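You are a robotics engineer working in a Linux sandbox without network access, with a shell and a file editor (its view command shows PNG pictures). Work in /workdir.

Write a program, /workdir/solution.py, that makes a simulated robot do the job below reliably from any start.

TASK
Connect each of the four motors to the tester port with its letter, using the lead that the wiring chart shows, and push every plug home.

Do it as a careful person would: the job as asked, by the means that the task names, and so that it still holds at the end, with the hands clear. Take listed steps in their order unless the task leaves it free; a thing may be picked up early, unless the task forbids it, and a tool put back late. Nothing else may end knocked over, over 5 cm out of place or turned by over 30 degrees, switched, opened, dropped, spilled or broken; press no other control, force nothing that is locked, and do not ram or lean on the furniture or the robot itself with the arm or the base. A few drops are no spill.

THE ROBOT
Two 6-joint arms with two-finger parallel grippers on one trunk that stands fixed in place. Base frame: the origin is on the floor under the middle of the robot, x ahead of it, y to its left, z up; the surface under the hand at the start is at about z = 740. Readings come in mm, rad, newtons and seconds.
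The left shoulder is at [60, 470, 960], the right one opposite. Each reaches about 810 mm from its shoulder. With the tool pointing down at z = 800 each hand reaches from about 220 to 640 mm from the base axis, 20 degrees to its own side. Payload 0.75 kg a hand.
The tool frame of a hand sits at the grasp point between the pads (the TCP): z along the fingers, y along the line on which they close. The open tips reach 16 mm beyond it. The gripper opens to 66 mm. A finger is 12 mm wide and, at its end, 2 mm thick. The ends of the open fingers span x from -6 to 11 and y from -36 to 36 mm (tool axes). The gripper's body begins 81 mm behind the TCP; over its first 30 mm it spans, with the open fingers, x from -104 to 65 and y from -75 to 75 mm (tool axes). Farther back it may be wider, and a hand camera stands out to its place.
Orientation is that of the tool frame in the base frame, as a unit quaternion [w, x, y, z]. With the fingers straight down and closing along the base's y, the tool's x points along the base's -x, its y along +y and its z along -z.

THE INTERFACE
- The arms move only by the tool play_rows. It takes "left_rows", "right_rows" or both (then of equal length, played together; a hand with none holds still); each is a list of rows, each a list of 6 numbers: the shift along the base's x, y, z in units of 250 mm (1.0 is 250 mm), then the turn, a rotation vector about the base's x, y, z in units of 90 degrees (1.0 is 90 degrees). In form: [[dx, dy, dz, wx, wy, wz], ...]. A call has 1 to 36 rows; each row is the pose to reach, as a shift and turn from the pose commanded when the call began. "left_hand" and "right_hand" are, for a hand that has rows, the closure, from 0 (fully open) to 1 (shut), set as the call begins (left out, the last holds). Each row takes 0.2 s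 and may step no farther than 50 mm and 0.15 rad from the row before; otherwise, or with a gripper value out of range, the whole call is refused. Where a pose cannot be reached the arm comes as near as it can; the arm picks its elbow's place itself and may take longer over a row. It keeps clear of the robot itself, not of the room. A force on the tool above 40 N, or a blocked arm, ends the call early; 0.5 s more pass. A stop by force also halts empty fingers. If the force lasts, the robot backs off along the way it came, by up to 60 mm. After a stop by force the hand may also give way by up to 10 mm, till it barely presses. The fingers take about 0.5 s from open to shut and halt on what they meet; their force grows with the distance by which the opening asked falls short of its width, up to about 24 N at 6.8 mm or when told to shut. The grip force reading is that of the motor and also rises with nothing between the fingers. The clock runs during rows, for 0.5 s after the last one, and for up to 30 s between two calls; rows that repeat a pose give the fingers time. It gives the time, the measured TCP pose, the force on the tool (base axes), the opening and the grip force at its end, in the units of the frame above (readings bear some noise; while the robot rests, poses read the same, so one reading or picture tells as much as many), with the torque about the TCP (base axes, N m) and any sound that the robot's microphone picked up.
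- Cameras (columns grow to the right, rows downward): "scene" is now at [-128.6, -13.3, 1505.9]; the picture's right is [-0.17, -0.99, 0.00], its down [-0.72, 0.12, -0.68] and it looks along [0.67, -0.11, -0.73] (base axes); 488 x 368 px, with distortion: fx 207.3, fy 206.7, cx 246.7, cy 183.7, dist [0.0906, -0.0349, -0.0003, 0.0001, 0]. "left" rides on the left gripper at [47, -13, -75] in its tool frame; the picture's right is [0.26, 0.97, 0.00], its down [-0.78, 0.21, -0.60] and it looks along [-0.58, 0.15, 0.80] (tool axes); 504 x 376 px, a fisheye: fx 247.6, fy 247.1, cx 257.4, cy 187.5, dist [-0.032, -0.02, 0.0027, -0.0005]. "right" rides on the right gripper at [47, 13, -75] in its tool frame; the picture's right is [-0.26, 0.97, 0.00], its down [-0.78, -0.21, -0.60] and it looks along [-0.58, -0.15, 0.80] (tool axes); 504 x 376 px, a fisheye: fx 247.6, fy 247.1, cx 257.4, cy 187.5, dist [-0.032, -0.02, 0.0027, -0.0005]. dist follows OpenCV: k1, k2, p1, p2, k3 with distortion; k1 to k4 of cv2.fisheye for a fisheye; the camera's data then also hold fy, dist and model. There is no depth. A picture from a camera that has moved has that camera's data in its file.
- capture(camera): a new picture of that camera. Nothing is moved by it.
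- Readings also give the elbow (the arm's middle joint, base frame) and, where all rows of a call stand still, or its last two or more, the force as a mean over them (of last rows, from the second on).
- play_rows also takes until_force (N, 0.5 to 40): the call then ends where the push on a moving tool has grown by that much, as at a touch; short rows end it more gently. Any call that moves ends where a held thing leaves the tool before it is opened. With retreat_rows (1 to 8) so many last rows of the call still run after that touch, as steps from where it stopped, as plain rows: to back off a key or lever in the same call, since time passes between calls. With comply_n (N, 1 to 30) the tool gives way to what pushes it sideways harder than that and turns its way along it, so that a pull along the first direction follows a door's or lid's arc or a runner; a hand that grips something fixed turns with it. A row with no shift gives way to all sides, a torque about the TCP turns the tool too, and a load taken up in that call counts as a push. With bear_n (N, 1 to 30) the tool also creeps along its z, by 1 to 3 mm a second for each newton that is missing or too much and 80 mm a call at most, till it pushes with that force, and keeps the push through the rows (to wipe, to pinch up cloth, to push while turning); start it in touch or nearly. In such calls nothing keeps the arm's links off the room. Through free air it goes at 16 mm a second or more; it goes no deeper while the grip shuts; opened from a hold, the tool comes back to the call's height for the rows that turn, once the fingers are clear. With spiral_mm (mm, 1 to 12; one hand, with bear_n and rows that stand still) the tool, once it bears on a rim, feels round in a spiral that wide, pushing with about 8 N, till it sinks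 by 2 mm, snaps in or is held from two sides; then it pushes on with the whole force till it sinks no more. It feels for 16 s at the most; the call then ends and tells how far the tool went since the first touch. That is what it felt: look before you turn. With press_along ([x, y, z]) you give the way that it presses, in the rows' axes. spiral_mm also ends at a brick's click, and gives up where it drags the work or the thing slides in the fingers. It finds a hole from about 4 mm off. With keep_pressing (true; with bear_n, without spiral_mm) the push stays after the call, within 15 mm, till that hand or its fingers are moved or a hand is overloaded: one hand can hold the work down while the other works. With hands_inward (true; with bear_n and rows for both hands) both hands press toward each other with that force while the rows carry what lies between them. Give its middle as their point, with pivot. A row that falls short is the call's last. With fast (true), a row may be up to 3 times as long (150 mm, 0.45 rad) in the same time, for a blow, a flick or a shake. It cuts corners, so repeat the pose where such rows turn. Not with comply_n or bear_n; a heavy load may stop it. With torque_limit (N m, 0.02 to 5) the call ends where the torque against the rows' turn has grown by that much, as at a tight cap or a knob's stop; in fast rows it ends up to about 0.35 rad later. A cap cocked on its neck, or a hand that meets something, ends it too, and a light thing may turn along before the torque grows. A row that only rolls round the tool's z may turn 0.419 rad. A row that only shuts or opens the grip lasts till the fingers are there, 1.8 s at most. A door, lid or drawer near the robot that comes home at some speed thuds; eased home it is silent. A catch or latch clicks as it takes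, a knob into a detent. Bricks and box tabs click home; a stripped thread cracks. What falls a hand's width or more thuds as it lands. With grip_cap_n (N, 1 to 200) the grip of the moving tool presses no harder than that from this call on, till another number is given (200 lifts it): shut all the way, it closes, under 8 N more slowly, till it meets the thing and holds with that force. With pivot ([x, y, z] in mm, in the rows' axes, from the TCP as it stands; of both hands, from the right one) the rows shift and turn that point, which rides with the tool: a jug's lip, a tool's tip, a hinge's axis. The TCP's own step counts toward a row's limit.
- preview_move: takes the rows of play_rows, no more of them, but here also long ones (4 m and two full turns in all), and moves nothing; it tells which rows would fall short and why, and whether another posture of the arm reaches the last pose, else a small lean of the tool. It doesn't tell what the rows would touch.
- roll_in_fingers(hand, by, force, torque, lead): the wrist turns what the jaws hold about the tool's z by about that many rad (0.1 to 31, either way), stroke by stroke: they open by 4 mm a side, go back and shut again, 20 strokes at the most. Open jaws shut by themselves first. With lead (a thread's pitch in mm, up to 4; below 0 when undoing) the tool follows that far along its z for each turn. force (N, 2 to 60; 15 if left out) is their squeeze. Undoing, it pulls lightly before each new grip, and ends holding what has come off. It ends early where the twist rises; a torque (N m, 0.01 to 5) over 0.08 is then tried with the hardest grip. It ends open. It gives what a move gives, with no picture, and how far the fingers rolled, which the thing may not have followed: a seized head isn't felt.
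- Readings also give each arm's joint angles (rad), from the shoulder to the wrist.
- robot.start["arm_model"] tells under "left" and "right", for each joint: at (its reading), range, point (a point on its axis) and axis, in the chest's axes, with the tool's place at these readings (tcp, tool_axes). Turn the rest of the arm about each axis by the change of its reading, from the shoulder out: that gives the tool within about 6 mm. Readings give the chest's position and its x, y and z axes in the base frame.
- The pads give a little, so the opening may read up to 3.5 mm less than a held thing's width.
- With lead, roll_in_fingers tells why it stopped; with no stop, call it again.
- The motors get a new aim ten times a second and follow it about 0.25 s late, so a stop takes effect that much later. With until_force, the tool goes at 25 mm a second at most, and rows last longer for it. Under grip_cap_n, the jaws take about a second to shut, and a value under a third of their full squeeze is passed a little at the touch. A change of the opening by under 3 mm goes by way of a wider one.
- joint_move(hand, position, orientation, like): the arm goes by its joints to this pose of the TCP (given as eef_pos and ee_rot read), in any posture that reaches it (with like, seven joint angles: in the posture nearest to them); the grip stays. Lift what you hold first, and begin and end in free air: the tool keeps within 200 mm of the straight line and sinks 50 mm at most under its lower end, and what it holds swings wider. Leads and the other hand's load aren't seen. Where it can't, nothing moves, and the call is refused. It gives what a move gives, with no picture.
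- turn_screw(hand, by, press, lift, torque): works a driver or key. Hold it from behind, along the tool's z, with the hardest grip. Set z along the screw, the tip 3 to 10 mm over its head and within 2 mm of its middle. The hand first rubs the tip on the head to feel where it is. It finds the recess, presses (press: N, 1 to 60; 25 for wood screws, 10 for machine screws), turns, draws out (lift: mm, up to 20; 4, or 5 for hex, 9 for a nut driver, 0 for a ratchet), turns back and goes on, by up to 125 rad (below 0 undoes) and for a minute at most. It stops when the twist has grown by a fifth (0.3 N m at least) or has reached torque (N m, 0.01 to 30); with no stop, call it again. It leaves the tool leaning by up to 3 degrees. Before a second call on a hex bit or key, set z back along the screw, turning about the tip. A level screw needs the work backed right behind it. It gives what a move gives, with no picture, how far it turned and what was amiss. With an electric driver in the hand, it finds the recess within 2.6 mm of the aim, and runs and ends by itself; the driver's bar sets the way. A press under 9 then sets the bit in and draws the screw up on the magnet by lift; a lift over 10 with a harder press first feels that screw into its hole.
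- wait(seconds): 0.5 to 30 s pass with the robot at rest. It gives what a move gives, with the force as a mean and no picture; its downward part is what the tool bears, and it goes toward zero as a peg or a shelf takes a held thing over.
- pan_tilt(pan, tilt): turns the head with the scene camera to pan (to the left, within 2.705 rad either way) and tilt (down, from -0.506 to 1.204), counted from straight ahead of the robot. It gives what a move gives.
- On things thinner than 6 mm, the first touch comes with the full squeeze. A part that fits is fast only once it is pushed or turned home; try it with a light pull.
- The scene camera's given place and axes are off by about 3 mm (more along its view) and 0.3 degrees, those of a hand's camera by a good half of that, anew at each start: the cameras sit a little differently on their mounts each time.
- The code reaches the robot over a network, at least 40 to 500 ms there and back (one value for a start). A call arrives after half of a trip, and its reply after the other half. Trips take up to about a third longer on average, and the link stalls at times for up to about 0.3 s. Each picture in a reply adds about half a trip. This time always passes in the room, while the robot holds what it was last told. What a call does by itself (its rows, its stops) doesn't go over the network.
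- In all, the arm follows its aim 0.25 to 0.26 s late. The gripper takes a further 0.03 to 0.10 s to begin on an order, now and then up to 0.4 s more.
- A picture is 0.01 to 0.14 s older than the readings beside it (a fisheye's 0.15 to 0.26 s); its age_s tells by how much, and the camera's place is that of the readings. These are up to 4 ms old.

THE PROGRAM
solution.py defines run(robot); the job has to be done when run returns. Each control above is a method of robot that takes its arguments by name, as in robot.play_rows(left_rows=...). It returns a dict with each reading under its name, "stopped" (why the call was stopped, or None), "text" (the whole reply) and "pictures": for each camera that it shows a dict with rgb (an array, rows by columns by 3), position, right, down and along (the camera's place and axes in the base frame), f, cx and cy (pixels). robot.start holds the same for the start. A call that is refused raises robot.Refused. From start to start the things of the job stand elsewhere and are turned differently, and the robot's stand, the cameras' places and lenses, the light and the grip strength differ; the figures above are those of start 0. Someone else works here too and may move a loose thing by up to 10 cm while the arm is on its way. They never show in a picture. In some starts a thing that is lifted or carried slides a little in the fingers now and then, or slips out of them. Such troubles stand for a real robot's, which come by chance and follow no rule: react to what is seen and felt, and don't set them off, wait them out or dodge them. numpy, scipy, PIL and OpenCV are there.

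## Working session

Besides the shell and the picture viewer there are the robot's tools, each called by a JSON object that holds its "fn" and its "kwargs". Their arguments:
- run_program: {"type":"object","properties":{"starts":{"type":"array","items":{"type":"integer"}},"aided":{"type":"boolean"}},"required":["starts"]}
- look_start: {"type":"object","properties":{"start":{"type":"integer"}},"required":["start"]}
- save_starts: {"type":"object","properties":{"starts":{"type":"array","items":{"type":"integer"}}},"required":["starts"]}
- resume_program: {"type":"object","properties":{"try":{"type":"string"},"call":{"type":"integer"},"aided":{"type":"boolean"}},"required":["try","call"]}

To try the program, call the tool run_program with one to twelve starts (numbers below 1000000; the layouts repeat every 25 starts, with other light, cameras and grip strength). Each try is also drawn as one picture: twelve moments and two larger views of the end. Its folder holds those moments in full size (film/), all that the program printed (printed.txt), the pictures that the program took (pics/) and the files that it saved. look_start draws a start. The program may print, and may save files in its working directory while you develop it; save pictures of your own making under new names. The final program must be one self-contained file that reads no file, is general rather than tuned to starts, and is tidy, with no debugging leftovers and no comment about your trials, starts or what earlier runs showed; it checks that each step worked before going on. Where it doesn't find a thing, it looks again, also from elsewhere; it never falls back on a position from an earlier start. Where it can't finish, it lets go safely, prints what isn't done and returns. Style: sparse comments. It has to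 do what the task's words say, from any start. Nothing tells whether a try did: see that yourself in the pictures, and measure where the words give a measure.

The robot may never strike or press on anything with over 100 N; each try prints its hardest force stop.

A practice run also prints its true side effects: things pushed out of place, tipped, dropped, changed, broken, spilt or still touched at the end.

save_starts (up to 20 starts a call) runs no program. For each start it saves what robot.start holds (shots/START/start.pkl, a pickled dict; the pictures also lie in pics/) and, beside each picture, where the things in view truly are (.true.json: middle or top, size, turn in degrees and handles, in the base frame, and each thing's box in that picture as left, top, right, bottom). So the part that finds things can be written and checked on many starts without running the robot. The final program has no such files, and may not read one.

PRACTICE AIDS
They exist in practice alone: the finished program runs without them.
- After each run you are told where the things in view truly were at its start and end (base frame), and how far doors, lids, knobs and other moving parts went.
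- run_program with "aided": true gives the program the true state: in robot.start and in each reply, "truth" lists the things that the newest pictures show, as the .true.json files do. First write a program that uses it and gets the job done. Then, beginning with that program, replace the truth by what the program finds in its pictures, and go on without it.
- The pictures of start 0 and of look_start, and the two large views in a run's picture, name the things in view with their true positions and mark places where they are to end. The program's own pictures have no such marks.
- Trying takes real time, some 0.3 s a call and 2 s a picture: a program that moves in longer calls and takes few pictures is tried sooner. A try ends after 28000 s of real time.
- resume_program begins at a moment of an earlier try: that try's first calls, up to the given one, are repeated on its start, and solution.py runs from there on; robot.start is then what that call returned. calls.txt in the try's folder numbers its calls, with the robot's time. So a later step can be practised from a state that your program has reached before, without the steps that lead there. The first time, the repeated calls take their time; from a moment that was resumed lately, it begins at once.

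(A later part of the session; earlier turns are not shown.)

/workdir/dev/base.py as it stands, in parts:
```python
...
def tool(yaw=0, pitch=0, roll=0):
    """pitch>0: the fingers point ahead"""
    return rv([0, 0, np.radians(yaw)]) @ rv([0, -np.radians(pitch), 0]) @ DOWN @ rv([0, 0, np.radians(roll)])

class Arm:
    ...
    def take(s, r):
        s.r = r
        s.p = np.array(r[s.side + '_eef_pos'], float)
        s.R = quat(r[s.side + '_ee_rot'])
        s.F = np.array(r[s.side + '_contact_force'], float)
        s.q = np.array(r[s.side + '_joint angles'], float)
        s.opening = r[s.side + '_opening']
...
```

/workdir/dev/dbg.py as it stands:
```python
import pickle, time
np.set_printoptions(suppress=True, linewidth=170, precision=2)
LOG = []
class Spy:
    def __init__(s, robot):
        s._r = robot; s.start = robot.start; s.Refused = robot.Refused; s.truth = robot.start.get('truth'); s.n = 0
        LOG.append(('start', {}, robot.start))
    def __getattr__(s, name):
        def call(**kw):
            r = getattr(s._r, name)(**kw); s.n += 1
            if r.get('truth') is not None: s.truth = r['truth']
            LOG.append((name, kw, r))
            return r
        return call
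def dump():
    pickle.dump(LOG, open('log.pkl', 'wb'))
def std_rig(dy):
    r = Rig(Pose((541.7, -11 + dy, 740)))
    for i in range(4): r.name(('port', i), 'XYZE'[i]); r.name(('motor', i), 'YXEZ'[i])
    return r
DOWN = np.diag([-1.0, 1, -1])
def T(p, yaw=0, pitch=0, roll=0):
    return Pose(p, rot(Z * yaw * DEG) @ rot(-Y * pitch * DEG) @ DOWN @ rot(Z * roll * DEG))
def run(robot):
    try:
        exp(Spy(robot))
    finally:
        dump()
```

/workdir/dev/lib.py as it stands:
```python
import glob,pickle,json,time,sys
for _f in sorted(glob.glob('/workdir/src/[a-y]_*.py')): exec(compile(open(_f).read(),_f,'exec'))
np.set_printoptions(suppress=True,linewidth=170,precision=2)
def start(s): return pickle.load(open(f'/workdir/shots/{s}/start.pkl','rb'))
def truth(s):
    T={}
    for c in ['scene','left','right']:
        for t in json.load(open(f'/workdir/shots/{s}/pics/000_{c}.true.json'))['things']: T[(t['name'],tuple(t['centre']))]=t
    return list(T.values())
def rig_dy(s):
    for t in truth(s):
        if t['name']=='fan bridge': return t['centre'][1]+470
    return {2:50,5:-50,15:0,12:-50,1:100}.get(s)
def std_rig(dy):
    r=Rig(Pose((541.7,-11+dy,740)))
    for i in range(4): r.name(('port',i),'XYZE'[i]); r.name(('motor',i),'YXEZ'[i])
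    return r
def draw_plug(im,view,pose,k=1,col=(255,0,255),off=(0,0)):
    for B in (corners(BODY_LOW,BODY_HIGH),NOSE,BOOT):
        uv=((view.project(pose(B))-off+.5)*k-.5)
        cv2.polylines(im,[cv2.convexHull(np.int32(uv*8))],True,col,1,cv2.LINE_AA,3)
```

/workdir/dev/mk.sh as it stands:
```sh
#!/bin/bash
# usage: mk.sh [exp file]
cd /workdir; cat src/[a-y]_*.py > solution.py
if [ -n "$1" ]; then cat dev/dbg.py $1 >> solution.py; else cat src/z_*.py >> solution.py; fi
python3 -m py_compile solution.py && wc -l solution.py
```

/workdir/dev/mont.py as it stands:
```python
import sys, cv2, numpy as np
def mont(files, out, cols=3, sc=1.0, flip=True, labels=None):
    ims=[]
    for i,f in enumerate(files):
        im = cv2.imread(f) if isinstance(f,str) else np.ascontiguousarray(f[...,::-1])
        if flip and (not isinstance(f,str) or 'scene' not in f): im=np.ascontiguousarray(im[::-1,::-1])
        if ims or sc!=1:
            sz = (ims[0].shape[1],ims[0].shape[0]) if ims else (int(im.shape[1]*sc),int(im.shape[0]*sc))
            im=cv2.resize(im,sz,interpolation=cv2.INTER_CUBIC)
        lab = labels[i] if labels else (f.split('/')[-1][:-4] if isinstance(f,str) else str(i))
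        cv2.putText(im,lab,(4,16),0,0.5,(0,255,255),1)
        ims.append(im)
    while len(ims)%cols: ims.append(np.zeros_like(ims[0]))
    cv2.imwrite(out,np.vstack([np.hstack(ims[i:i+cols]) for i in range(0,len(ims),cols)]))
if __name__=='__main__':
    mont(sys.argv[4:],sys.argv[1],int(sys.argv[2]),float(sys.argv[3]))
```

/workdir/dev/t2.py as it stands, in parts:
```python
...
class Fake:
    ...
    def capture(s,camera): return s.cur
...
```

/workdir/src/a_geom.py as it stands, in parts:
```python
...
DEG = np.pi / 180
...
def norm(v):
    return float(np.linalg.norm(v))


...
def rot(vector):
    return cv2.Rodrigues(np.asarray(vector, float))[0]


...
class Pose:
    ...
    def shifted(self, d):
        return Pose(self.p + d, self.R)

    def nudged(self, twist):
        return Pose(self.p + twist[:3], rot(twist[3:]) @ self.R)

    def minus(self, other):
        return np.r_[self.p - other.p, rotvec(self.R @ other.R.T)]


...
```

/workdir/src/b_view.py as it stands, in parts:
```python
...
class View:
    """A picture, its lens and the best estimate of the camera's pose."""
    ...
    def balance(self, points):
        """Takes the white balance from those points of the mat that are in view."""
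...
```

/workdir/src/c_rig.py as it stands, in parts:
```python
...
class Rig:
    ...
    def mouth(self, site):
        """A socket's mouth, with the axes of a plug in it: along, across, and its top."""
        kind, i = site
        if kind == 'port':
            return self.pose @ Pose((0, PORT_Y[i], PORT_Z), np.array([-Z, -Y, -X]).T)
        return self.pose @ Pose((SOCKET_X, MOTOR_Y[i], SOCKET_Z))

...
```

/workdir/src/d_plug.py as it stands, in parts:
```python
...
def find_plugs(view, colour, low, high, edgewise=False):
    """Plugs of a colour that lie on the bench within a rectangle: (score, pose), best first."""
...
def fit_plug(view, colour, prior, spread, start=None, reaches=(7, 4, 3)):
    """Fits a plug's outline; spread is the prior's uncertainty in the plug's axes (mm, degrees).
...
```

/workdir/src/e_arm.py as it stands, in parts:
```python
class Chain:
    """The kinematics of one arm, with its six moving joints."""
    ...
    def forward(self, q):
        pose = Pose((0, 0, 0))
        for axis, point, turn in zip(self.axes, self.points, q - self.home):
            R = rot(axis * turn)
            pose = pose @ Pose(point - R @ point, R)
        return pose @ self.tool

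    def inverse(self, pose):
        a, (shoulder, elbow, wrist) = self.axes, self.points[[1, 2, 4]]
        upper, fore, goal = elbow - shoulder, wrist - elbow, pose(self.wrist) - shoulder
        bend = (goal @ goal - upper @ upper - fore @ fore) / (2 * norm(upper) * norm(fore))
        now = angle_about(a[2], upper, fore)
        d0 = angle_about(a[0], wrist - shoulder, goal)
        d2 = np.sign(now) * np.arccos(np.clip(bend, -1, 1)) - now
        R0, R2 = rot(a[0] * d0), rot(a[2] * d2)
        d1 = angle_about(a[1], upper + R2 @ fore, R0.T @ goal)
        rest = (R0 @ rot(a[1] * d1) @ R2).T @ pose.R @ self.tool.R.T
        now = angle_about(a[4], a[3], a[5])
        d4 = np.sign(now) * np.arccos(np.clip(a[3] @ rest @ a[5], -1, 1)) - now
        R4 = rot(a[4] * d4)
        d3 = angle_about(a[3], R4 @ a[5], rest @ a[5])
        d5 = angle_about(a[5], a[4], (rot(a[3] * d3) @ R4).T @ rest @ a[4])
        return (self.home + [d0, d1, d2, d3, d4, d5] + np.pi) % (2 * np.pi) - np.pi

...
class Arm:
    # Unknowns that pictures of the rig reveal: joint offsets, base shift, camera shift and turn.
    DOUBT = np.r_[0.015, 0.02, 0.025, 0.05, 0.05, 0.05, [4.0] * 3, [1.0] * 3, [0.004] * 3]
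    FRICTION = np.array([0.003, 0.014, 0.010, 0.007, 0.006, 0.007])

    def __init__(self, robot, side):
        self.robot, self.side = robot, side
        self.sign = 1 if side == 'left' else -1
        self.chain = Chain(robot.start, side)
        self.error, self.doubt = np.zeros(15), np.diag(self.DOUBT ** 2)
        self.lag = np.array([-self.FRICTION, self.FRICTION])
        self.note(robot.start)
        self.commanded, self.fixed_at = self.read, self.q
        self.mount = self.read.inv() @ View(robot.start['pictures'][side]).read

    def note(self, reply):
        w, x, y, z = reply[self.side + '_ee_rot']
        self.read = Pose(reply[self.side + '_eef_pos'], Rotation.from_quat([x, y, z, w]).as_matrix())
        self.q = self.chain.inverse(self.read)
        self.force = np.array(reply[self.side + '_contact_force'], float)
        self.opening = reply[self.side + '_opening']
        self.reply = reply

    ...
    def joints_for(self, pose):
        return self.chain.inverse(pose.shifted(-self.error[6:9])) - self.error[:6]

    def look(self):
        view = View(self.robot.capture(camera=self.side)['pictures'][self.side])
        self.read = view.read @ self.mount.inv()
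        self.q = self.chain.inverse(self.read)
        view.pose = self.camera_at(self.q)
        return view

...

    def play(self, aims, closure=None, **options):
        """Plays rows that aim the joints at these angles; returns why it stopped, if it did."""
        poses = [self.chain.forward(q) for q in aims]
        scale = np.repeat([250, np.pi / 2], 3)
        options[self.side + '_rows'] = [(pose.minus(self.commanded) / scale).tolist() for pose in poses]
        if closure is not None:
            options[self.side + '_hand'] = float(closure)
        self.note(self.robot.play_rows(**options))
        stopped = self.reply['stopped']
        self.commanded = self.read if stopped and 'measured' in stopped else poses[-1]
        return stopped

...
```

View /workdir/v/m.png

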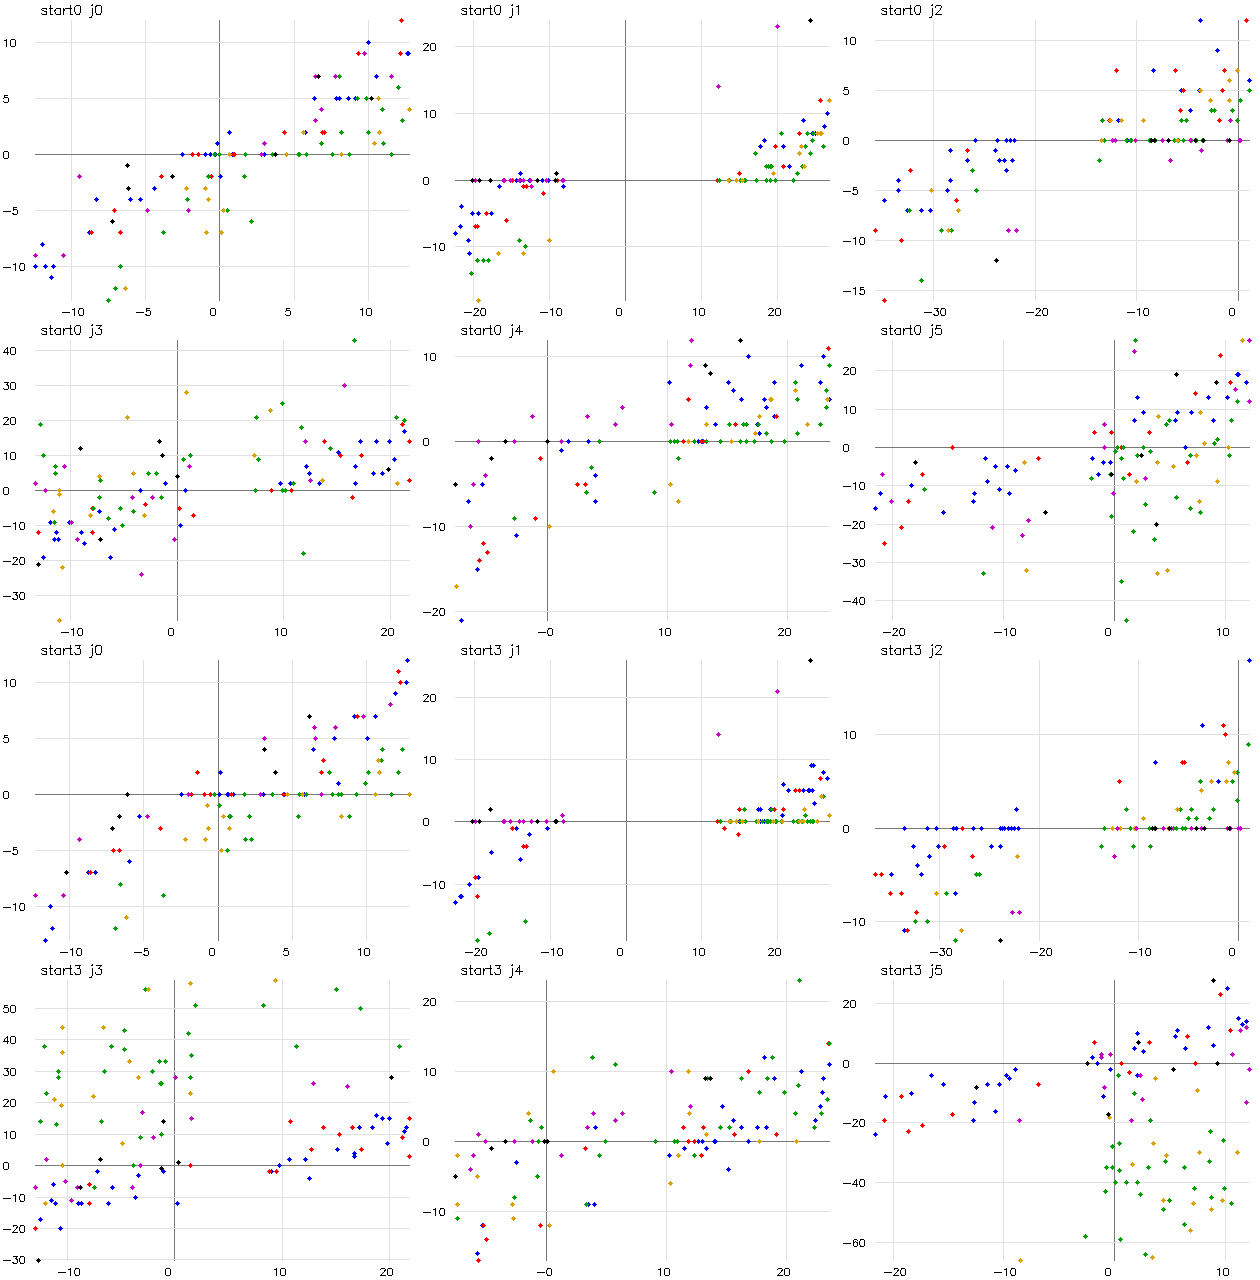

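```bash
cd /workdir && cat > dev/t4.py <<'E'
exec(open('/workdir/dev/lib.py').read())
for d in sys.argv[1:]:
    LOG=pickle.load(open(d+'/log.pkl','rb'))
    Q=np.array([np.array(r['left_joint angles'])[Chain.USED] for n,kw,r in LOG if 'left_joint angles' in r])
    for j in range(6):
        v,c=np.unique(np.round(Q[3:48,j]*1000).astype(int),return_counts=True); print(j,dict(zip(v.tolist(),c.tolist())))
    print(LOG[0][2]['left_eef_pos'],LOG[0][2]['left_ee_rot'],LOG[0][2]['arm_model']['left']['at'])
    print(LOG[0][2]['pictures']['left']['position'],LOG[0][2]['pictures']['left']['along'])
E
python3 dev/t4.py runs/007_start0 runs/007_start3; python3 - <<'E'
exec(open('/workdir/dev/lib.py').read())
for s in range(20):
    S=start(s); print(s,S['left_eef_pos'],S['left_ee_rot'],S['right_eef_pos'],S['right_ee_rot'])
E
```

```text
0 {918: 1, 920: 1, 923: 1, 925: 5, 927: 3, 929: 1, 932: 2, 934: 5, 935: 2, 937: 4, 939: 7, 941: 1, 944: 3, 946: 1, 948: 1, 949: 5, 951: 1, 960: 1}
1 {529: 1, 534: 4, 536: 1, 538: 2, 539: 6, 541: 5, 543: 2, 545: 5, 546: 3, 548: 2, 550: 1, 552: 4, 553: 1, 555: 2, 559: 1, 560: 5}
2 {1710: 1, 1712: 3, 1714: 1, 1716: 2, 1717: 1, 1719: 1, 1721: 3, 1723: 3, 1724: 1, 1726: 3, 1728: 3, 1730: 4, 1731: 4, 1733: 3, 1738: 2, 1740: 3, 1742: 1, 1744: 2, 1745: 2, 1747: 2}
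3 {-883: 1, -881: 2, -869: 2, -867: 2, -862: 3, -859: 1, -857: 1, -855: 1, -853: 1, -852: 1, -850: 1, -848: 6, -846: 3, -845: 2, -843: 1, -841: 2, -838: 2, -836: 5, -834: 3, -833: 1, -829: 1, -827: 2, -824: 1}
4 {639: 3, 644: 1, 646: 2, 648: 1, 651: 4, 653: 1, 654: 2, 656: 1, 658: 1, 661: 5, 663: 5, 665: 3, 667: 4, 668: 2, 670: 2, 672: 4, 677: 2, 679: 1, 681: 1}
5 {1525: 1, 1527: 1, 1536: 2, 1538: 1, 1545: 1, 1548: 2, 1550: 3, 1555: 2, 1557: 1, 1559: 3, 1560: 3, 1562: 2, 1564: 3, 1566: 1, 1567: 1, 1569: 1, 1571: 2, 1573: 2, 1574: 2, 1576: 2, 1578: 2, 1580: 2, 1588: 2, 1590: 1, 1593: 2}
[334.7, 111.6, 1004.4] [-0.004, 0.002, 1.0, 0.007] [0.91752, 0.33824, 0.00017, 1.29748, -0.00087, 1.5235, 0.91333]
[ 287.7   97.9 1080.6] [ 0.57  0.16 -0.81]
0 {922: 2, 923: 2, 927: 3, 929: 4, 930: 2, 932: 3, 934: 1, 935: 1, 937: 9, 941: 3, 942: 5, 944: 4, 946: 2, 951: 1, 953: 1, 956: 1, 963: 1}
1 {518: 1, 520: 2, 522: 4, 524: 3, 527: 3, 529: 5, 531: 4, 532: 3, 534: 1, 536: 4, 538: 2, 539: 5, 541: 4, 543: 1, 545: 2, 546: 1}
2 {1710: 1, 1719: 2, 1721: 1, 1726: 2, 1730: 1, 1731: 3, 1733: 1, 1737: 5, 1738: 2, 1740: 4, 1742: 1, 1744: 1, 1745: 3, 1747: 7, 1749: 2, 1752: 3, 1756: 4, 1758: 1, 1763: 1}
3 {-890: 1, -878: 1, -876: 1, -873: 1, -869: 1, -864: 1, -862: 1, -860: 4, -857: 1, -855: 4, -853: 1, -852: 3, -850: 4, -848: 2, -846: 2, -845: 1, -843: 2, -841: 2, -840: 2, -838: 5, -836: 1, -834: 2, -833: 1, -831: 1}
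4 {639: 1, 642: 1, 644: 3, 646: 5, 648: 3, 649: 3, 651: 4, 653: 8, 654: 1, 656: 2, 658: 2, 660: 3, 661: 2, 663: 1, 667: 2, 668: 1, 670: 2, 679: 1}
5 {1518: 1, 1522: 1, 1524: 1, 1536: 1, 1539: 1, 1541: 1, 1546: 3, 1550: 2, 1552: 2, 1555: 3, 1557: 4, 1560: 5, 1562: 3, 1564: 2, 1566: 1, 1567: 1, 1569: 1, 1571: 2, 1573: 3, 1574: 1, 1576: 1, 1580: 1, 1581: 1, 1583: 1, 1585: 1, 1597: 1}
[334.5, 113.9, 1030.1] [-0.004, 0.002, 1.0, 0.007] [0.91438, 0.3276, 0.0, 1.22644, -0.00017, 1.60448, 0.90949]
[ 287.7  100.1 1106.6] [ 0.57  0.16 -0.81]
0 [334.7, 111.6, 1004.4] [-0.004, 0.002, 1.0, 0.007] [320.0, -147.6, 1010.3] [-0.006, -0.002, 1.0, -0.005]
1 [361.7, 301.7, 1029.7] [-0.005, 0.002, 1.0, 0.004] [286.2, -34.0, 1041.0] [-0.003, -0.002, 1.0, -0.007]
2 [265.8, 113.7, 1081.8] [-0.004, 0.003, 1.0, 0.006] [279.7, -72.0, 1081.5] [-0.003, -0.002, 1.0, -0.007]
3 [334.5, 113.9, 1030.1] [-0.004, 0.002, 1.0, 0.007] [321.1, -146.8, 1022.7] [-0.005, -0.002, 1.0, -0.006]
4 [324.0, 139.2, 1007.9] [-0.005, 0.002, 1.0, 0.007] [318.9, -151.0, 1059.1] [-0.004, -0.002, 1.0, -0.005]
5 [318.4, 152.6, 1063.4] [-0.005, 0.002, 1.0, 0.006] [332.3, -117.7, 1041.9] [-0.005, -0.003, 1.0, -0.007]
6 [324.0, 140.1, 1001.0] [-0.005, 0.001, 1.0, 0.005] [364.7, -202.8, 1036.1] [-0.005, -0.004, 1.0, -0.004]
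7 [282.8, 58.8, 1088.4] [-0.003, 0.002, 1.0, 0.007] [357.2, -215.8, 1011.2] [-0.005, -0.002, 1.0, -0.005]
8 [349.1, 229.4, 1038.7] [-0.005, 0.001, 1.0, 0.005] [328.6, -128.1, 1027.0] [-0.004, -0.002, 1.0, -0.006]
9 [344.9, 69.2, 960.8] [-0.005, 0.003, 1.0, 0.006] [385.4, -327.1, 1056.8] [-0.005, -0.002, 1.0, -0.004]
10 [332.9, 117.1, 996.2] [-0.005, 0.002, 1.0, 0.007] [323.8, -139.6, 1041.7] [-0.005, -0.002, 1.0, -0.006]
11 [472.8, 348.5, 998.9] [-0.008, 0.001, 1.0, 0.002] [347.8, -55.2, 960.3] [-0.005, -0.002, 1.0, -0.007]
12 [347.3, 54.5, 1013.3] [-0.005, 0.003, 1.0, 0.005] [317.5, -155.1, 1049.3] [-0.004, -0.002, 1.0, -0.005]
13 [351.7, 13.6, 1000.8] [-0.004, 0.003, 1.0, 0.008] [410.1, -311.3, 1005.3] [-0.007, -0.001, 1.0, -0.003]
14 [344.2, 73.1, 996.1] [-0.005, 0.003, 1.0, 0.006] [373.0, -265.0, 985.9] [-0.005, -0.002, 1.0, -0.004]
15 [271.3, 98.8, 1079.0] [-0.005, 0.002, 1.0, 0.007] [269.2, -103.8, 1079.3] [-0.004, -0.003, 1.0, -0.007]
16 [324.3, 139.9, 1005.5] [-0.004, 0.001, 1.0, 0.006] [339.5, -94.4, 995.4] [-0.004, -0.003, 1.0, -0.007]
17 [266.6, 112.4, 1083.4] [-0.004, 0.001, 1.0, 0.007] [314.2, -161.3, 1066.0] [-0.003, -0.002, 1.0, -0.006]
18 [348.1, 230.9, 1082.4] [-0.006, 0.001, 1.0, 0.004] [340.7, -91.7, 1016.4] [-0.004, -0.002, 1.0, -0.006]
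19 [321.4, 146.0, 1035.9] [-0.005, 0.001, 1.0, 0.006] [376.1, -180.2, 1009.0] [-0.006, -0.002, 1.0, -0.006]
```

```bash
cd /workdir
python3 - <<'E'
s=open('src/e_arm.py').read()
a=s.index("    def play(self, aims")
s=s[:a]+'''    def sag(self, q):
        """How far each joint has to be aimed off its goal to bear the arm's weight."""
        return self.bias + self.WEIGHT * self.chain.levers(q, (0, 0, -100))[:, 2]

    def sync(self):
        """Sets the commanded pose, which rows count from, to a known one."""
        self.aim = self.q + self.sag(self.q)
        pose = self.chain.forward(self.aim)
        x, y, z, w = Rotation.from_matrix(pose.R).as_quat()
        self.note(self.robot.joint_move(hand=self.side, position=pose.p.tolist(), orientation=[w, x, y, z],
                                        like=list(self.reply[self.side + '_joint angles'])))
        self.commanded = pose

    def play(self, aims, closure=None, **options):
        """Plays rows that aim the joints at these angles; returns why it stopped, if it did."""
        poses = [self.chain.forward(q) for q in aims]
        scale = np.repeat([250, np.pi / 2], 3)
        options[self.side + '_rows'] = [(pose.minus(self.commanded) / scale).tolist() for pose in poses]
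        if closure is not None:
            options[self.side + '_hand'] = float(closure)
        self.note(self.robot.play_rows(**options))
        stopped = self.reply['stopped']
        self.commanded = self.read if stopped else poses[-1]
        self.aim = self.chain.inverse(self.commanded)
        return stopped

    def steps(self, path, pace):
        """Joint angles along a path of joint angles, spaced by what a row may take."""
        out = []
        for a, b in zip([self.q] + path, path):
            move = self.chain.forward(b).minus(self.chain.forward(a))
            count = int(max(norm(move[:3]) / pace, norm(move[3:]) / 0.11, np.abs(b - a).max() / 0.16)) + 1
            out += [a + (b - a) * (i + 1) / count for i in range(count)]
        return out

    def follow(self, path, pace=32, **options):
        """Goes through joint angles, aiming each joint ahead by most of its friction."""
        aims, way, last = [], np.zeros(6), self.q
        for q in self.steps(path, pace):
            moving = np.abs(q - last) > 0.0007
            way, last = np.where(moving, np.sign(q - last), way), np.where(moving, q, last)
            aims.append(q + self.sag(q) + 0.8 * way * self.FRICTION)
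        for i in range(0, len(aims), 36):
            if stopped := self.play(aims[i:i + 36], **options):
                return stopped
        return None

    def settle(self, goal, within=0.5, tries=6):
        """Nudges the joints through their friction until the tool is at the goal."""
        target = self.joints_for(goal)
        for _ in range(tries):
            miss = goal.minus(self.pose)
            if norm(miss[:3]) < within and norm(miss[3:]) < within * DEG * 1.5:
                return True
            short, sag = target - self.q, self.sag(target)
            way = np.sign(short) * (np.abs(short) * self.REACH > 0.3 * within)
            taken = self.aim - self.q - sag
            push = np.where(way == 0, 0.6 * taken, way * np.maximum(way * taken, 0.8 * self.FRICTION))
            self.play([np.where(way == 0, self.q, target) + sag + push])
        return False

    def line(self, *goals):
        """Joint angles along straight lines of the tool."""
        path, start = [], self.pose
        for goal in goals:
            move = goal.minus(start)
            count = int(max(norm(move[:3]) / 30, norm(move[3:]) / 0.1)) + 1
            path += [self.joints_for(start.nudged(move * (i + 1) / count)) for i in range(count)]
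            start = goal
        return path

    def move(self, *goals, **options):
        return self.follow(self.line(*goals), **options)

    def grip(self, closure, rows=3, **options):
        return self.play([self.aim] * rows, closure, **options)


'''
s=s.replace("""    FRICTION = np.array([0.003, 0.014, 0.010, 0.007, 0.006, 0.007])
""","""    FRICTION = np.array([0.003, 0.015, 0.009, 0.005, 0.005, 0.004])
    WEIGHT = np.array([0, 2.0e-5, 2.0e-5, 2e-5, 2e-5, 0])
    REACH = np.array([450, 450, 350, 150, 200, 40])
""")
s=s.replace("""        self.lag = np.array([-self.FRICTION, self.FRICTION])
""","""        self.bias = np.zeros(6)
""").replace("self.commanded, self.fixed_at = self.read, self.q","self.commanded, self.aim, self.fixed_at = self.read, self.q, self.q")
s=s.replace('''    def inverse(self, pose):''','''    def levers(self, q, point):
        """How each joint moves a point of the tool, in mm per rad."""
        here = self.forward(q)(point)
        return np.array([self.forward(q + 1e-4 * d)(point) - here for d in np.eye(6)]) / 1e-4

    def inverse(self, pose):''')
open('src/e_arm.py','w').write(s)
E
cat >> dev/dbg.py <<'E'
def state(*objs):
    return [{k: v for k, v in o.__dict__.items() if k != 'robot'} for o in objs]
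SAVED = {}
def keep(robot, *objs):
    SAVED[robot.n] = pickle.dumps(state(*objs)); pickle.dump(SAVED, open('state.pkl', 'wb')); print('kept', robot.n)
def restore(robot, run, n, *classes):
    out = []
    for c, d in zip(classes, pickle.loads(pickle.load(open(f'/workdir/runs/{run}/state.pkl', 'rb'))[n])):
        o = c.__new__(c); o.__dict__.update(d); o.robot = robot; out.append(o)
    robot.n = n
    return out
def fix(robot, A, rig, rough=False):
    v = A.look(); v.balance(rig.mat); p = A.pose; s = A.fix(v, rig, rough); d = A.pose.minus(p)
    print(robot.n, 'fix', len(s), d[:3], d[3:] / DEG); return v
def mv(robot, A, g, within=None, **k):
    st = A.move(g, **k); d = A.pose.minus(g); print(robot.n, 'mv', st, d[:3], d[3:] / DEG, A.force)
    if within:
        n = robot.n; A.settle(g, within); d = A.pose.minus(g); print(robot.n, '  settle', robot.n - n, d[:3], d[3:] / DEG, A.force)
    return st
def true_plugs(robot, colour):
    return [Pose(t['centre'], rot(Z * (t['yaw_deg'] + 90) * DEG)) for t in robot.truth if t['name'] == colour + ' motor plug']
E
python3 -c "
import json;print(json.load(open('/workdir/shots/0/pics/000_scene.true.json'))['things'][1])
import pickle;L=pickle.load(open('/workdir/runs/006_start0/log.pkl','rb'));print(L[0][2]['truth'][:2] if isinstance(L[0][2]['truth'],list) else L[0][2]['truth'])"
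```

```text
{'name': 'blue motor plug', 'centre': [258.0, 201.0, 746.0], 'size': [17.0, 12.0, 32.0], 'yaw': 5.0, 'tilt': 90, 'foot_top_z': [740.0, 752.0], 'box': [170, 250, 180, 257]}
[{'name': 'blue motor lead', 'centre': [275.0, 10.0, 743.0], 'corners': [[260.0, 179.0, 746.0], [290.0, -160.0, 746.0], [290.0, -160.0, 746.0], [260.0, 179.0, 746.0]], 'top_z': 746.0}, {'name': 'blue motor plug', 'centre': [258.0, 201.0, 746.0], 'size': [17.0, 12.0, 32.0], 'yaw': 5.0, 'tilt': 90, 'foot_top_z': [740.0, 752.0]}]
```

```bash
cd /workdir && sed -i "s/t\['yaw_deg'\]/t['yaw']/" dev/dbg.py && cat > dev/e3.py <<'E'
def hold(theta):
    R = rot(-Y * theta * DEG) @ DOWN
    corner = R @ [6, 0, 16]
    return Pose([-5.7 - corner[0], 0, -4 - corner[2]], R)
def exp(robot):
    rig = std_rig(0); L = Arm(robot, 'left'); R = Arm(robot, 'right'); L.sync(); R.sync()
    plug = max(true_plugs(robot, 'red'), key=lambda p: p.p[1])
    mv(robot, R, T([320, -400, 1000]))
    mv(robot, L, T([440, 50, 860], 10, 25), closure=0.6); fix(robot, L, rig, True)
    mv(robot, L, T([420, 170, 830], 0, 35), 0.5); fix(robot, L, rig)
    G = hold(35); g = plug @ G; print(g.p)
    for back in (60, 25):
        mv(robot, L, (g @ Pose(-back * Z * 0.5)).shifted(back * Z * 0.5), 0.5); v = fix(robot, L, rig)
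        f = find_plugs(v, 'red', plug.p[:2] - 40, plug.p[:2] + 40); print([(s, p.minus(plug)) for s, p in f])
        p, n = fit_plug(v, 'red', f[0][1], (5, 5, 1, 2, 2, 8)); print(n, p.minus(plug))
    g = Pose([*p.p[:2], 746], plug.R) @ G
    mv(robot, L, g.shifted(10 * Z), 0.5); mv(robot, L, g, 0.7); L.look()
    keep(robot, L, R)
    L.grip(1.0, 4); print(L.opening, L.reply['left_grasp_force'], L.reply['text']); L.look()
    mv(robot, L, g.shifted(50 * Z)); L.look()
    m = rig.mouth(('motor', 1))
    mv(robot, L, m @ Pose((-16 - 40, 0, 10)) @ G); fix(robot, L, rig)
    mv(robot, L, m @ Pose((-16 - 8, 0, 0)) @ G, 0.5); fix(robot, L, rig)
    robot.capture(camera='scene')
    keep(robot, L, R)
E
dev/mk.sh dev/e3.py
```

```text
776 solution.py
```

{"fn": "run_program", "kwargs": {"starts": [0], "aided": true}}

```text
start 0: the program crashed; ended at 37 s after 38 calls; force stops 0; side effects: none; picture: runs/008_start0/film.png
truly, at the start (base frame, mm): blue motor lead middle [275.0, 10.0, 743.0]; blue motor plug middle [258.0, 201.0, 746.0], turned 5.0 degrees; blue motor plug middle [292.0, -182.0, 746.0], turned -175.0 degrees; red motor lead middle [359.0, 33.0, 743.0]; red motor plug middle [376.0, 224.0, 746.0], turned -5.0 degrees; red motor plug middle [342.0, -158.0, 746.0], turned 175.0 degrees; yellow motor lead middle [394.0, -132.0, 743.0]; yellow motor plug middle [368.0, 58.0, 746.0], turned 8.0 degrees; yellow motor plug middle [420.0, -322.0, 746.0], turned -172.0 degrees; green motor lead middle [447.0, -46.0, 744.0]; green motor plug middle [499.0, 138.0, 746.0], turned -14.0 degrees; green motor plug middle [382.0, -226.0, 746.0], turned 156.0 degrees; control board middle [455.0, -435.0, 750.0], turned -93.0 degrees;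 fan bridge middle [305.0, -470.0, 750.0], turned -87.0 degrees; wiring chart middle [720.0, -5.0, 873.0], turned -96.0 degrees; towel tray middle [440.0, 455.0, 752.0], turned -90.0 degrees
truly, at the end (base frame, mm): blue motor lead middle [275.0, 10.0, 743.0]; blue motor plug middle [258.0, 201.0, 746.0], turned 5.0 degrees; blue motor plug middle [292.0, -182.0, 746.0], turned -175.0 degrees; red motor lead middle [359.0, 33.0, 743.0]; red motor plug middle [376.0, 224.0, 746.0], turned -5.0 degrees; red motor plug middle [342.0, -158.0, 746.0], turned 175.0 degrees; yellow motor lead middle [394.0, -132.0, 743.0]; yellow motor plug middle [368.0, 58.0, 746.0], turned 8.0 degrees; yellow motor plug middle [420.0, -322.0, 746.0], turned -172.0 degrees; green motor lead middle [447.0, -46.0, 744.0]; green motor plug middle [499.0, 138.0, 746.0], turned -14.0 degrees; green motor plug middle [382.0, -226.0, 746.0], turned 156.0 degrees; towel tray middle [440.0, 455.0, 752.0], turned -90.0 degrees; fan bridge middle [305.0, -470.0, 750.0], turned -87.0 degrees; control board middle [455.0, -435.0, 750.0], turned -93.0 degrees; wiring chart middle [720.0, -5.0, 873.0], turned -96.0 degrees
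3 mv None [ 0.13 -1.52  0.9 ] [-0.23  0.23 -0.  ] [5.4 2.1 1.1]
4 mv None [-1.1   1.3  -5.24] [0.49 0.71 0.23] [-5.   6.4  0.8]
5 fix 7 [-0.04  1.12  1.76] [ 0.07 -0.27  2.85]
6 mv None [-1.39 -0.33 -5.16] [0.19 0.69 0.45] [ 4.4 -5.5 -3. ]
7   settle 1 [-0.04 -0.03 -0.32] [ 0.38 -0.03 -0.57] [ 4.5 -4.9 -3.8]
8 fix 7 [-2.89 -1.59 -1.87] [-0.28  0.17 -0.46]
[375.13 214.08 758.55]
9 mv None [-1.49  1.38 -4.51] [ 0.26  0.21 -0.07] [-3.8  5.9  2. ]
15   settle 6 [-0.31  0.38 -3.11] [0.24 0.14 0.17] [ 4.4 -4.9 -0.9]
16 fix 0 [0. 0. 0.] [0. 0. 0.]
[(0.9706951379776001, array([-3.24,  1.85,  0.  ,  0.  ,  0.  ,  0.02])), (0.5805788040161133, array([  0.08, -23.62,   0.  ,  -0.  ,  -0.  ,  -2.72]))]
77 [-3.21  3.3  -1.77 -0.    0.   -0.01]
17 mv None [-0.83  1.39 -2.08] [0.22 0.17 0.1 ] [ 0.7 -1.5  2.3]
22   settle 5 [-0.45 -0.11 -0.09] [0.08 0.34 0.16] [ 0.6 -2.2 -3. ]
23 fix 0 [0. 0. 0.] [0. 0. 0.]
[(0.9670125842094421, array([-3.  ,  2.25,  0.  ,  0.  ,  0.  ,  0.02])), (0.6400412917137146, array([  0.3 , -21.2 ,   0.  ,  -0.  ,  -0.  ,  -2.72]))]
72 [-3.36  4.12 -1.51  0.01  0.06  0.03]
24 mv None [-0.85  0.42 -2.63] [0.37 0.13 0.21] [ 1.  -1.4  1.6]
30   settle 6 [-0.85  1.52 -2.24] [0.32 0.29 0.  ] [ 5.1 -5.  -3.8]
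31 mv None [-1.43  1.71 -0.03] [ 0.54  0.19 -0.03] [-6.4  7.1 10.6]
37   settle 6 [-1.26 -1.16  0.03] [-0.1   0.27 -0.11] [-7.   2.3  7.7]
Traceback (most recent call last):
  File "solution.py", line 728, in run
    exp(Spy(robot))
    ~~~^^^^^^^^^^^^
  File "solution.py", line 769, in exp
    keep(robot, L, R)
    ~~~~^^^^^^^^^^^^^
  File "solution.py", line 735, in keep
    SAVED[robot.n] = pickle.dumps(state(*objs)); pickle.dump(SAVED, open('state.pkl', 'wb')); print('kept', robot.n)
                     ~~~~~~~~~~~~^^^^^^^^^^^^^^
_pickle.PicklingError: Can't pickle <class '<run_path>.Chain'>: import of module '<run_path>' failed
```

```bash
cd /workdir && cat > dev/t3.py <<'E'
exec(open('/workdir/dev/lib.py').read())
np.set_printoptions(precision=1,formatter={'float':lambda x:'%6.1f'%x})
def moves(d,side):
    LOG=pickle.load(open(d+'/log.pkl','rb'))
    class Fake:
        start=LOG[0][2]
    if 'arm_model' not in Fake.start: return
    L=Arm(Fake(),side); cmd=None
    for n,(name,kw,r) in enumerate(LOG):
        if name=='joint_move' and kw['hand']==side:
            w,x,y,z=kw['orientation']; cmd=Pose(kw['position'],Rotation.from_quat([x,y,z,w]).as_matrix()); L.note(r)
        if name=='play_rows' and side+'_rows' in kw and cmd is not None:
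            q0=L.q.copy(); L.note(r)
            P=[cmd.nudged(np.array(row)*np.repeat([250,np.pi/2],3)) for row in kw[side+'_rows']]; cmd=P[-1]
            if r['stopped'] or set(kw)-{side+'_rows',side+'_hand'}: cmd=None; continue
            A=L.chain.inverse(cmd)
            yield n,len(P),L.q.copy(),L.q-q0,A-L.q,L.chain.levers(L.q,(0,0,-100))[:,2],(A-L.chain.inverse(P[-2]) if len(P)>1 else L.q-q0),L
if __name__=='__main__':
  for n,k,q,dq,off,lev,_,L in moves(sys.argv[1],'left'): print('%2d %2d'%(n,k),'moved',dq*1000,'aim-q',off*1000,'lev',lev[1:5])
E
python3 dev/t3.py runs/008_start0
```

```text
 4  7 moved [  52.3  403.8 -112.7 -442.5 -435.1  417.1] aim-q [   3.7   -8.9   -9.6  -12.1  -11.3    6.3] lev [-543.5 -297.1  -35.5   -8.7]
 6  7 moved [ -87.8 -306.4  765.2 -494.5 -537.4  280.4] aim-q [  -4.1  -33.4    8.7  -19.7   -7.2    7.1] lev [-422.1 -241.9  -28.7    3.2]
 7  1 moved [  -1.5  -12.4    6.7  -17.4   -3.9   -5.5] aim-q [  -4.4  -34.0    8.4  -17.5   -6.6   10.2] lev [-421.5 -244.4  -29.0    3.3]
 9 16 moved [  17.6  303.7 -500.4  565.0  886.6  875.5] aim-q [  -3.2   -3.1  -19.0    3.9   12.3    0.4] lev [-448.1 -204.5  -30.7   46.1]
10  1 moved [  -4.2    1.6  -17.9    4.4   20.5   -2.3] aim-q [   0.2  -28.7   -8.7   -2.3   -0.9    2.6] lev [-450.6 -206.7  -30.8   46.3]
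11  1 moved [   0.8   -2.8   14.4   -3.0  -19.0    1.6] aim-q [   5.1  -33.7   -1.0   -5.5    2.8   -0.0] lev [-448.9 -205.5  -30.7   45.8]
12  1 moved [   4.2   -4.7    0.4    1.1    2.3   -1.8] aim-q [   3.5  -33.9  -15.9   -4.6    8.5    1.8] lev [-448.9 -206.4  -30.8   45.6]
13  1 moved [   0.2   -1.0   -3.2   -2.0    2.5   -0.4] aim-q [  -4.1  -33.1  -17.2   -4.6    9.6    1.5] lev [-449.6 -207.3  -31.0   45.4]
14  1 moved [  -2.7    9.4   -4.5   -0.8    6.0    3.3] aim-q [  -3.1   -5.6  -14.0   -2.3    4.7   -2.4] lev [-449.6 -205.5  -31.0   46.4]
15  1 moved [   0.7   -0.6    1.2    1.4   -5.1   -0.2] aim-q [   2.7  -29.0    5.0   -3.0   -2.9   -1.2] lev [-449.7 -205.8  -30.9   46.0]
17  2 moved [ -14.7   40.8   45.8  -12.9  -84.4   23.0] aim-q [  -1.6   -0.1   -0.2   -4.8   -1.7    1.6] lev [-441.9 -190.7  -29.4   46.7]
18  1 moved [   0.4   -0.2   -6.5   -0.9    5.3    1.5] aim-q [   2.7  -23.9   -8.2   -2.2    1.0   -0.5] lev [-443.2 -192.0  -29.6   46.6]
19  1 moved [   1.2    0.2    3.8    0.2   -3.4    2.5] aim-q [   0.5  -27.2    2.5   -1.8   -3.7   -2.8] lev [-442.5 -191.2  -29.5   46.7]
20  1 moved [  -0.1    0.0   -1.2   -0.1   -0.9   -9.1] aim-q [  -3.1  -30.4  -10.8   -1.2   -1.0    0.3] lev [-442.9 -191.6  -29.5   46.5]
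21  1 moved [   0.2   -1.9    4.2   -0.5   -3.9    1.6] aim-q [  -4.0  -31.8   -0.6   -0.4    3.7   -1.4] lev [-442.3 -191.4  -29.5   46.4]
22  1 moved [  -1.8    0.7   -7.9    5.8   10.0   -1.7] aim-q [  -3.1  -33.9   -7.1   -1.3   -0.9    0.9] lev [-443.3 -192.3  -29.3   46.5]
24  1 moved [  -8.7    7.8   53.7  -14.8  -55.5   23.4] aim-q [  -3.3   -5.0    6.7   -4.9   -6.3   -1.0] lev [-432.7 -180.4  -28.4   47.4]
25  1 moved [  -1.0    0.9    6.7   -3.6   -6.7   -6.9] aim-q [  -3.3  -29.8    3.3    0.4   -2.9   -0.5] lev [-431.4 -178.9  -28.3   47.5]
26  1 moved [  -0.7   -2.1   -6.0    4.3    9.5   -0.3] aim-q [  -1.3  -36.9   -8.4    2.3   -1.2   -0.0] lev [-432.4 -180.2  -28.3   47.6]
27  1 moved [  -0.1   -9.2    1.6   -1.4   -4.9   -0.0] aim-q [   3.2  -34.9    4.4   -4.3   -4.2    0.0] lev [-433.4 -182.9  -28.6   46.5]
28  1 moved [   1.7    7.0    3.7    0.7   -8.3    0.4] aim-q [   2.4   -1.6    1.6   -3.5    2.9   -0.4] lev [-432.3 -180.5  -28.2   46.8]
29  1 moved [  -1.5    1.6   -3.4   -0.4    7.7    0.1] aim-q [  -1.8  -27.2  -10.3   -1.9    4.3   -0.3] lev [-432.4 -180.4  -28.3   47.3]
30  1 moved [  -0.2   -1.7    2.6   -0.1   -0.2    1.4] aim-q [   3.2  -32.0    1.5   -1.3    3.2   -1.6] lev [-431.9 -180.1  -28.3   47.3]
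31  1 moved [   2.1   18.4   -1.9   -4.2  -11.7    9.7] aim-q [   1.1    3.1  -14.7   -2.4   -9.1    2.8] lev [-431.4 -176.5  -28.1   47.8]
32  1 moved [  -1.9    0.1   -1.5    3.5    0.3  -11.6] aim-q [  -1.7  -21.0  -17.1    2.1  -15.5   13.3] lev [-431.7 -176.8  -27.9   47.7]
33  1 moved [   0.9   -1.7   -9.6    1.5  -12.1   19.3] aim-q [   2.2  -19.6   -9.9   -0.4   -9.8    5.1] lev [-435.7 -181.1  -28.0   45.7]
34  1 moved [   5.7    3.7    0.1   -7.4    6.3   -4.2] aim-q [  -4.3    1.0   10.7    0.1    4.4   -7.2] lev [-434.9 -179.6  -28.4   46.6]
35  1 moved [   0.3   -3.1    8.5    2.9    0.3   -0.1] aim-q [ -10.6  -19.9    9.3    5.2    2.8   -4.2] lev [-432.7 -178.0  -28.1   47.1]
36  1 moved [  -3.9   -1.2    0.2    6.6   -2.1   -5.7] aim-q [ -12.8    5.3  -12.4    0.4    4.1    3.2] lev [-432.8 -178.3  -27.7   46.8]
37  1 moved [  -0.0    1.4   -2.2   -0.0    2.7   -2.2] aim-q [ -15.1    5.9  -11.8   -9.3    3.6    4.1] lev [-433.0 -178.3  -27.7   46.9]
```

```bash
cd /workdir && ls runs/008_start0/pics | head -20; python3 dev/mont.py v/m.png 3 1.0 runs/008_start0/pics/*left.png
```

```text
000_left.json
000_left.png
000_right.json
000_right.png
000_scene.json
000_scene.png
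006_left.json
006_left.png
009_left.json
009_left.png
018_left.json
018_left.png
026_left.json
026_left.png
043_left.json
043_left.png
```

View /workdir/v/m.png

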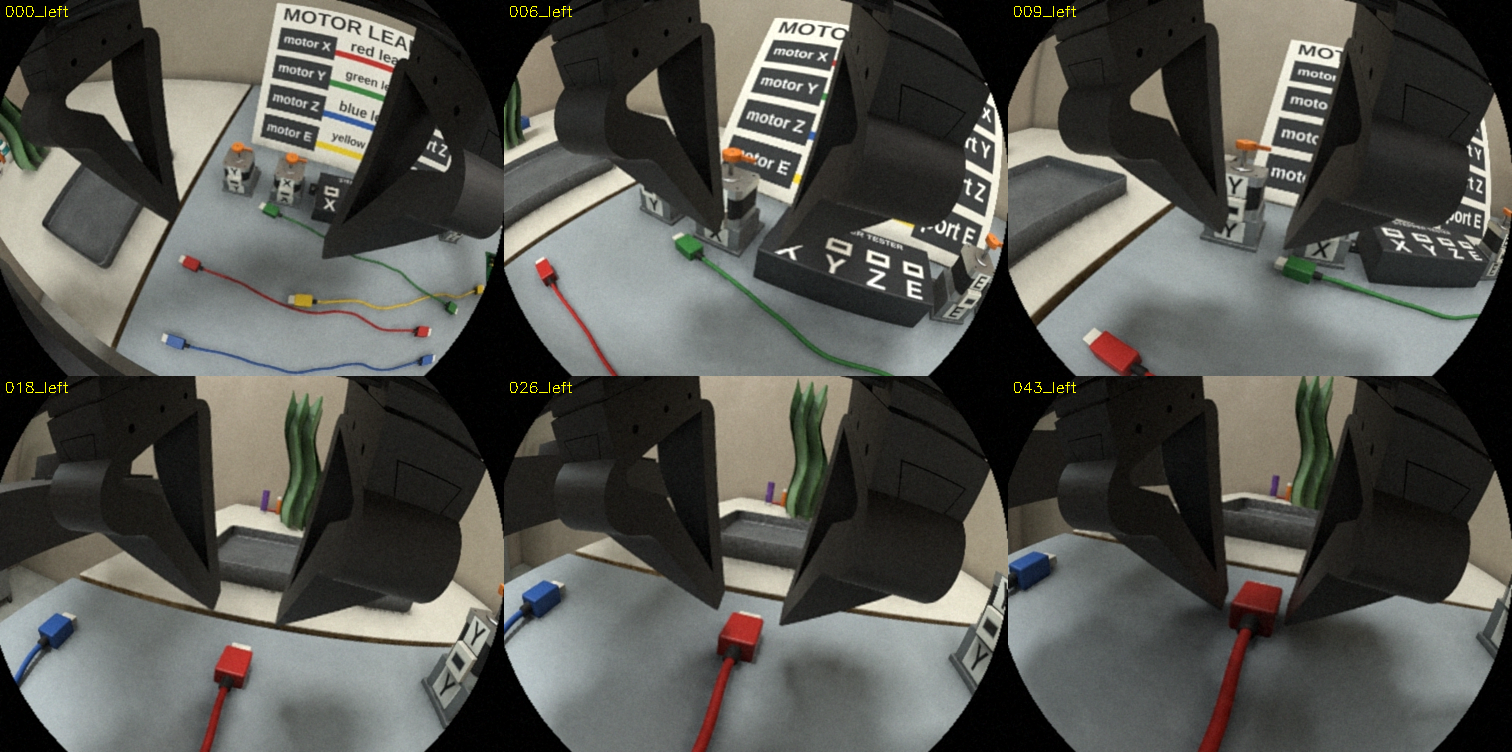

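```bash
cd /workdir && cat > dev/t5.py <<'E'
exec(open('/workdir/dev/lib.py').read())
LOG=pickle.load(open('runs/006_start0/log.pkl','rb'))
ims=[]
for n in (21,23,25,27):
    v=View(LOG[n][2]['pictures']['left']); im=np.uint8(255*(v.rgb/255)**0.5)[::-1,::-1,::-1]
    im=cv2.resize(im[130:290,150:350],None,fx=4,fy=4,interpolation=cv2.INTER_CUBIC)
    for x in range(150,350,10): cv2.line(im,((x-150)*4+2,0),((x-150)*4+2,6),(0,255,255)); cv2.putText(im,str(x),((x-150)*4-8,18),0,.33,(0,255,255))
    for y in range(130,290,10): cv2.line(im,(0,(y-130)*4+2),(6,(y-130)*4+2),(0,255,255)); cv2.putText(im,str(y),(8,(y-130)*4+5),0,.33,(0,255,255))
    ims.append(im)
cv2.imwrite('v/m.png',np.vstack([np.hstack(ims[:2]),np.hstack(ims[2:])]))
E
python3 dev/t5.py
```

```text
(no output)
```

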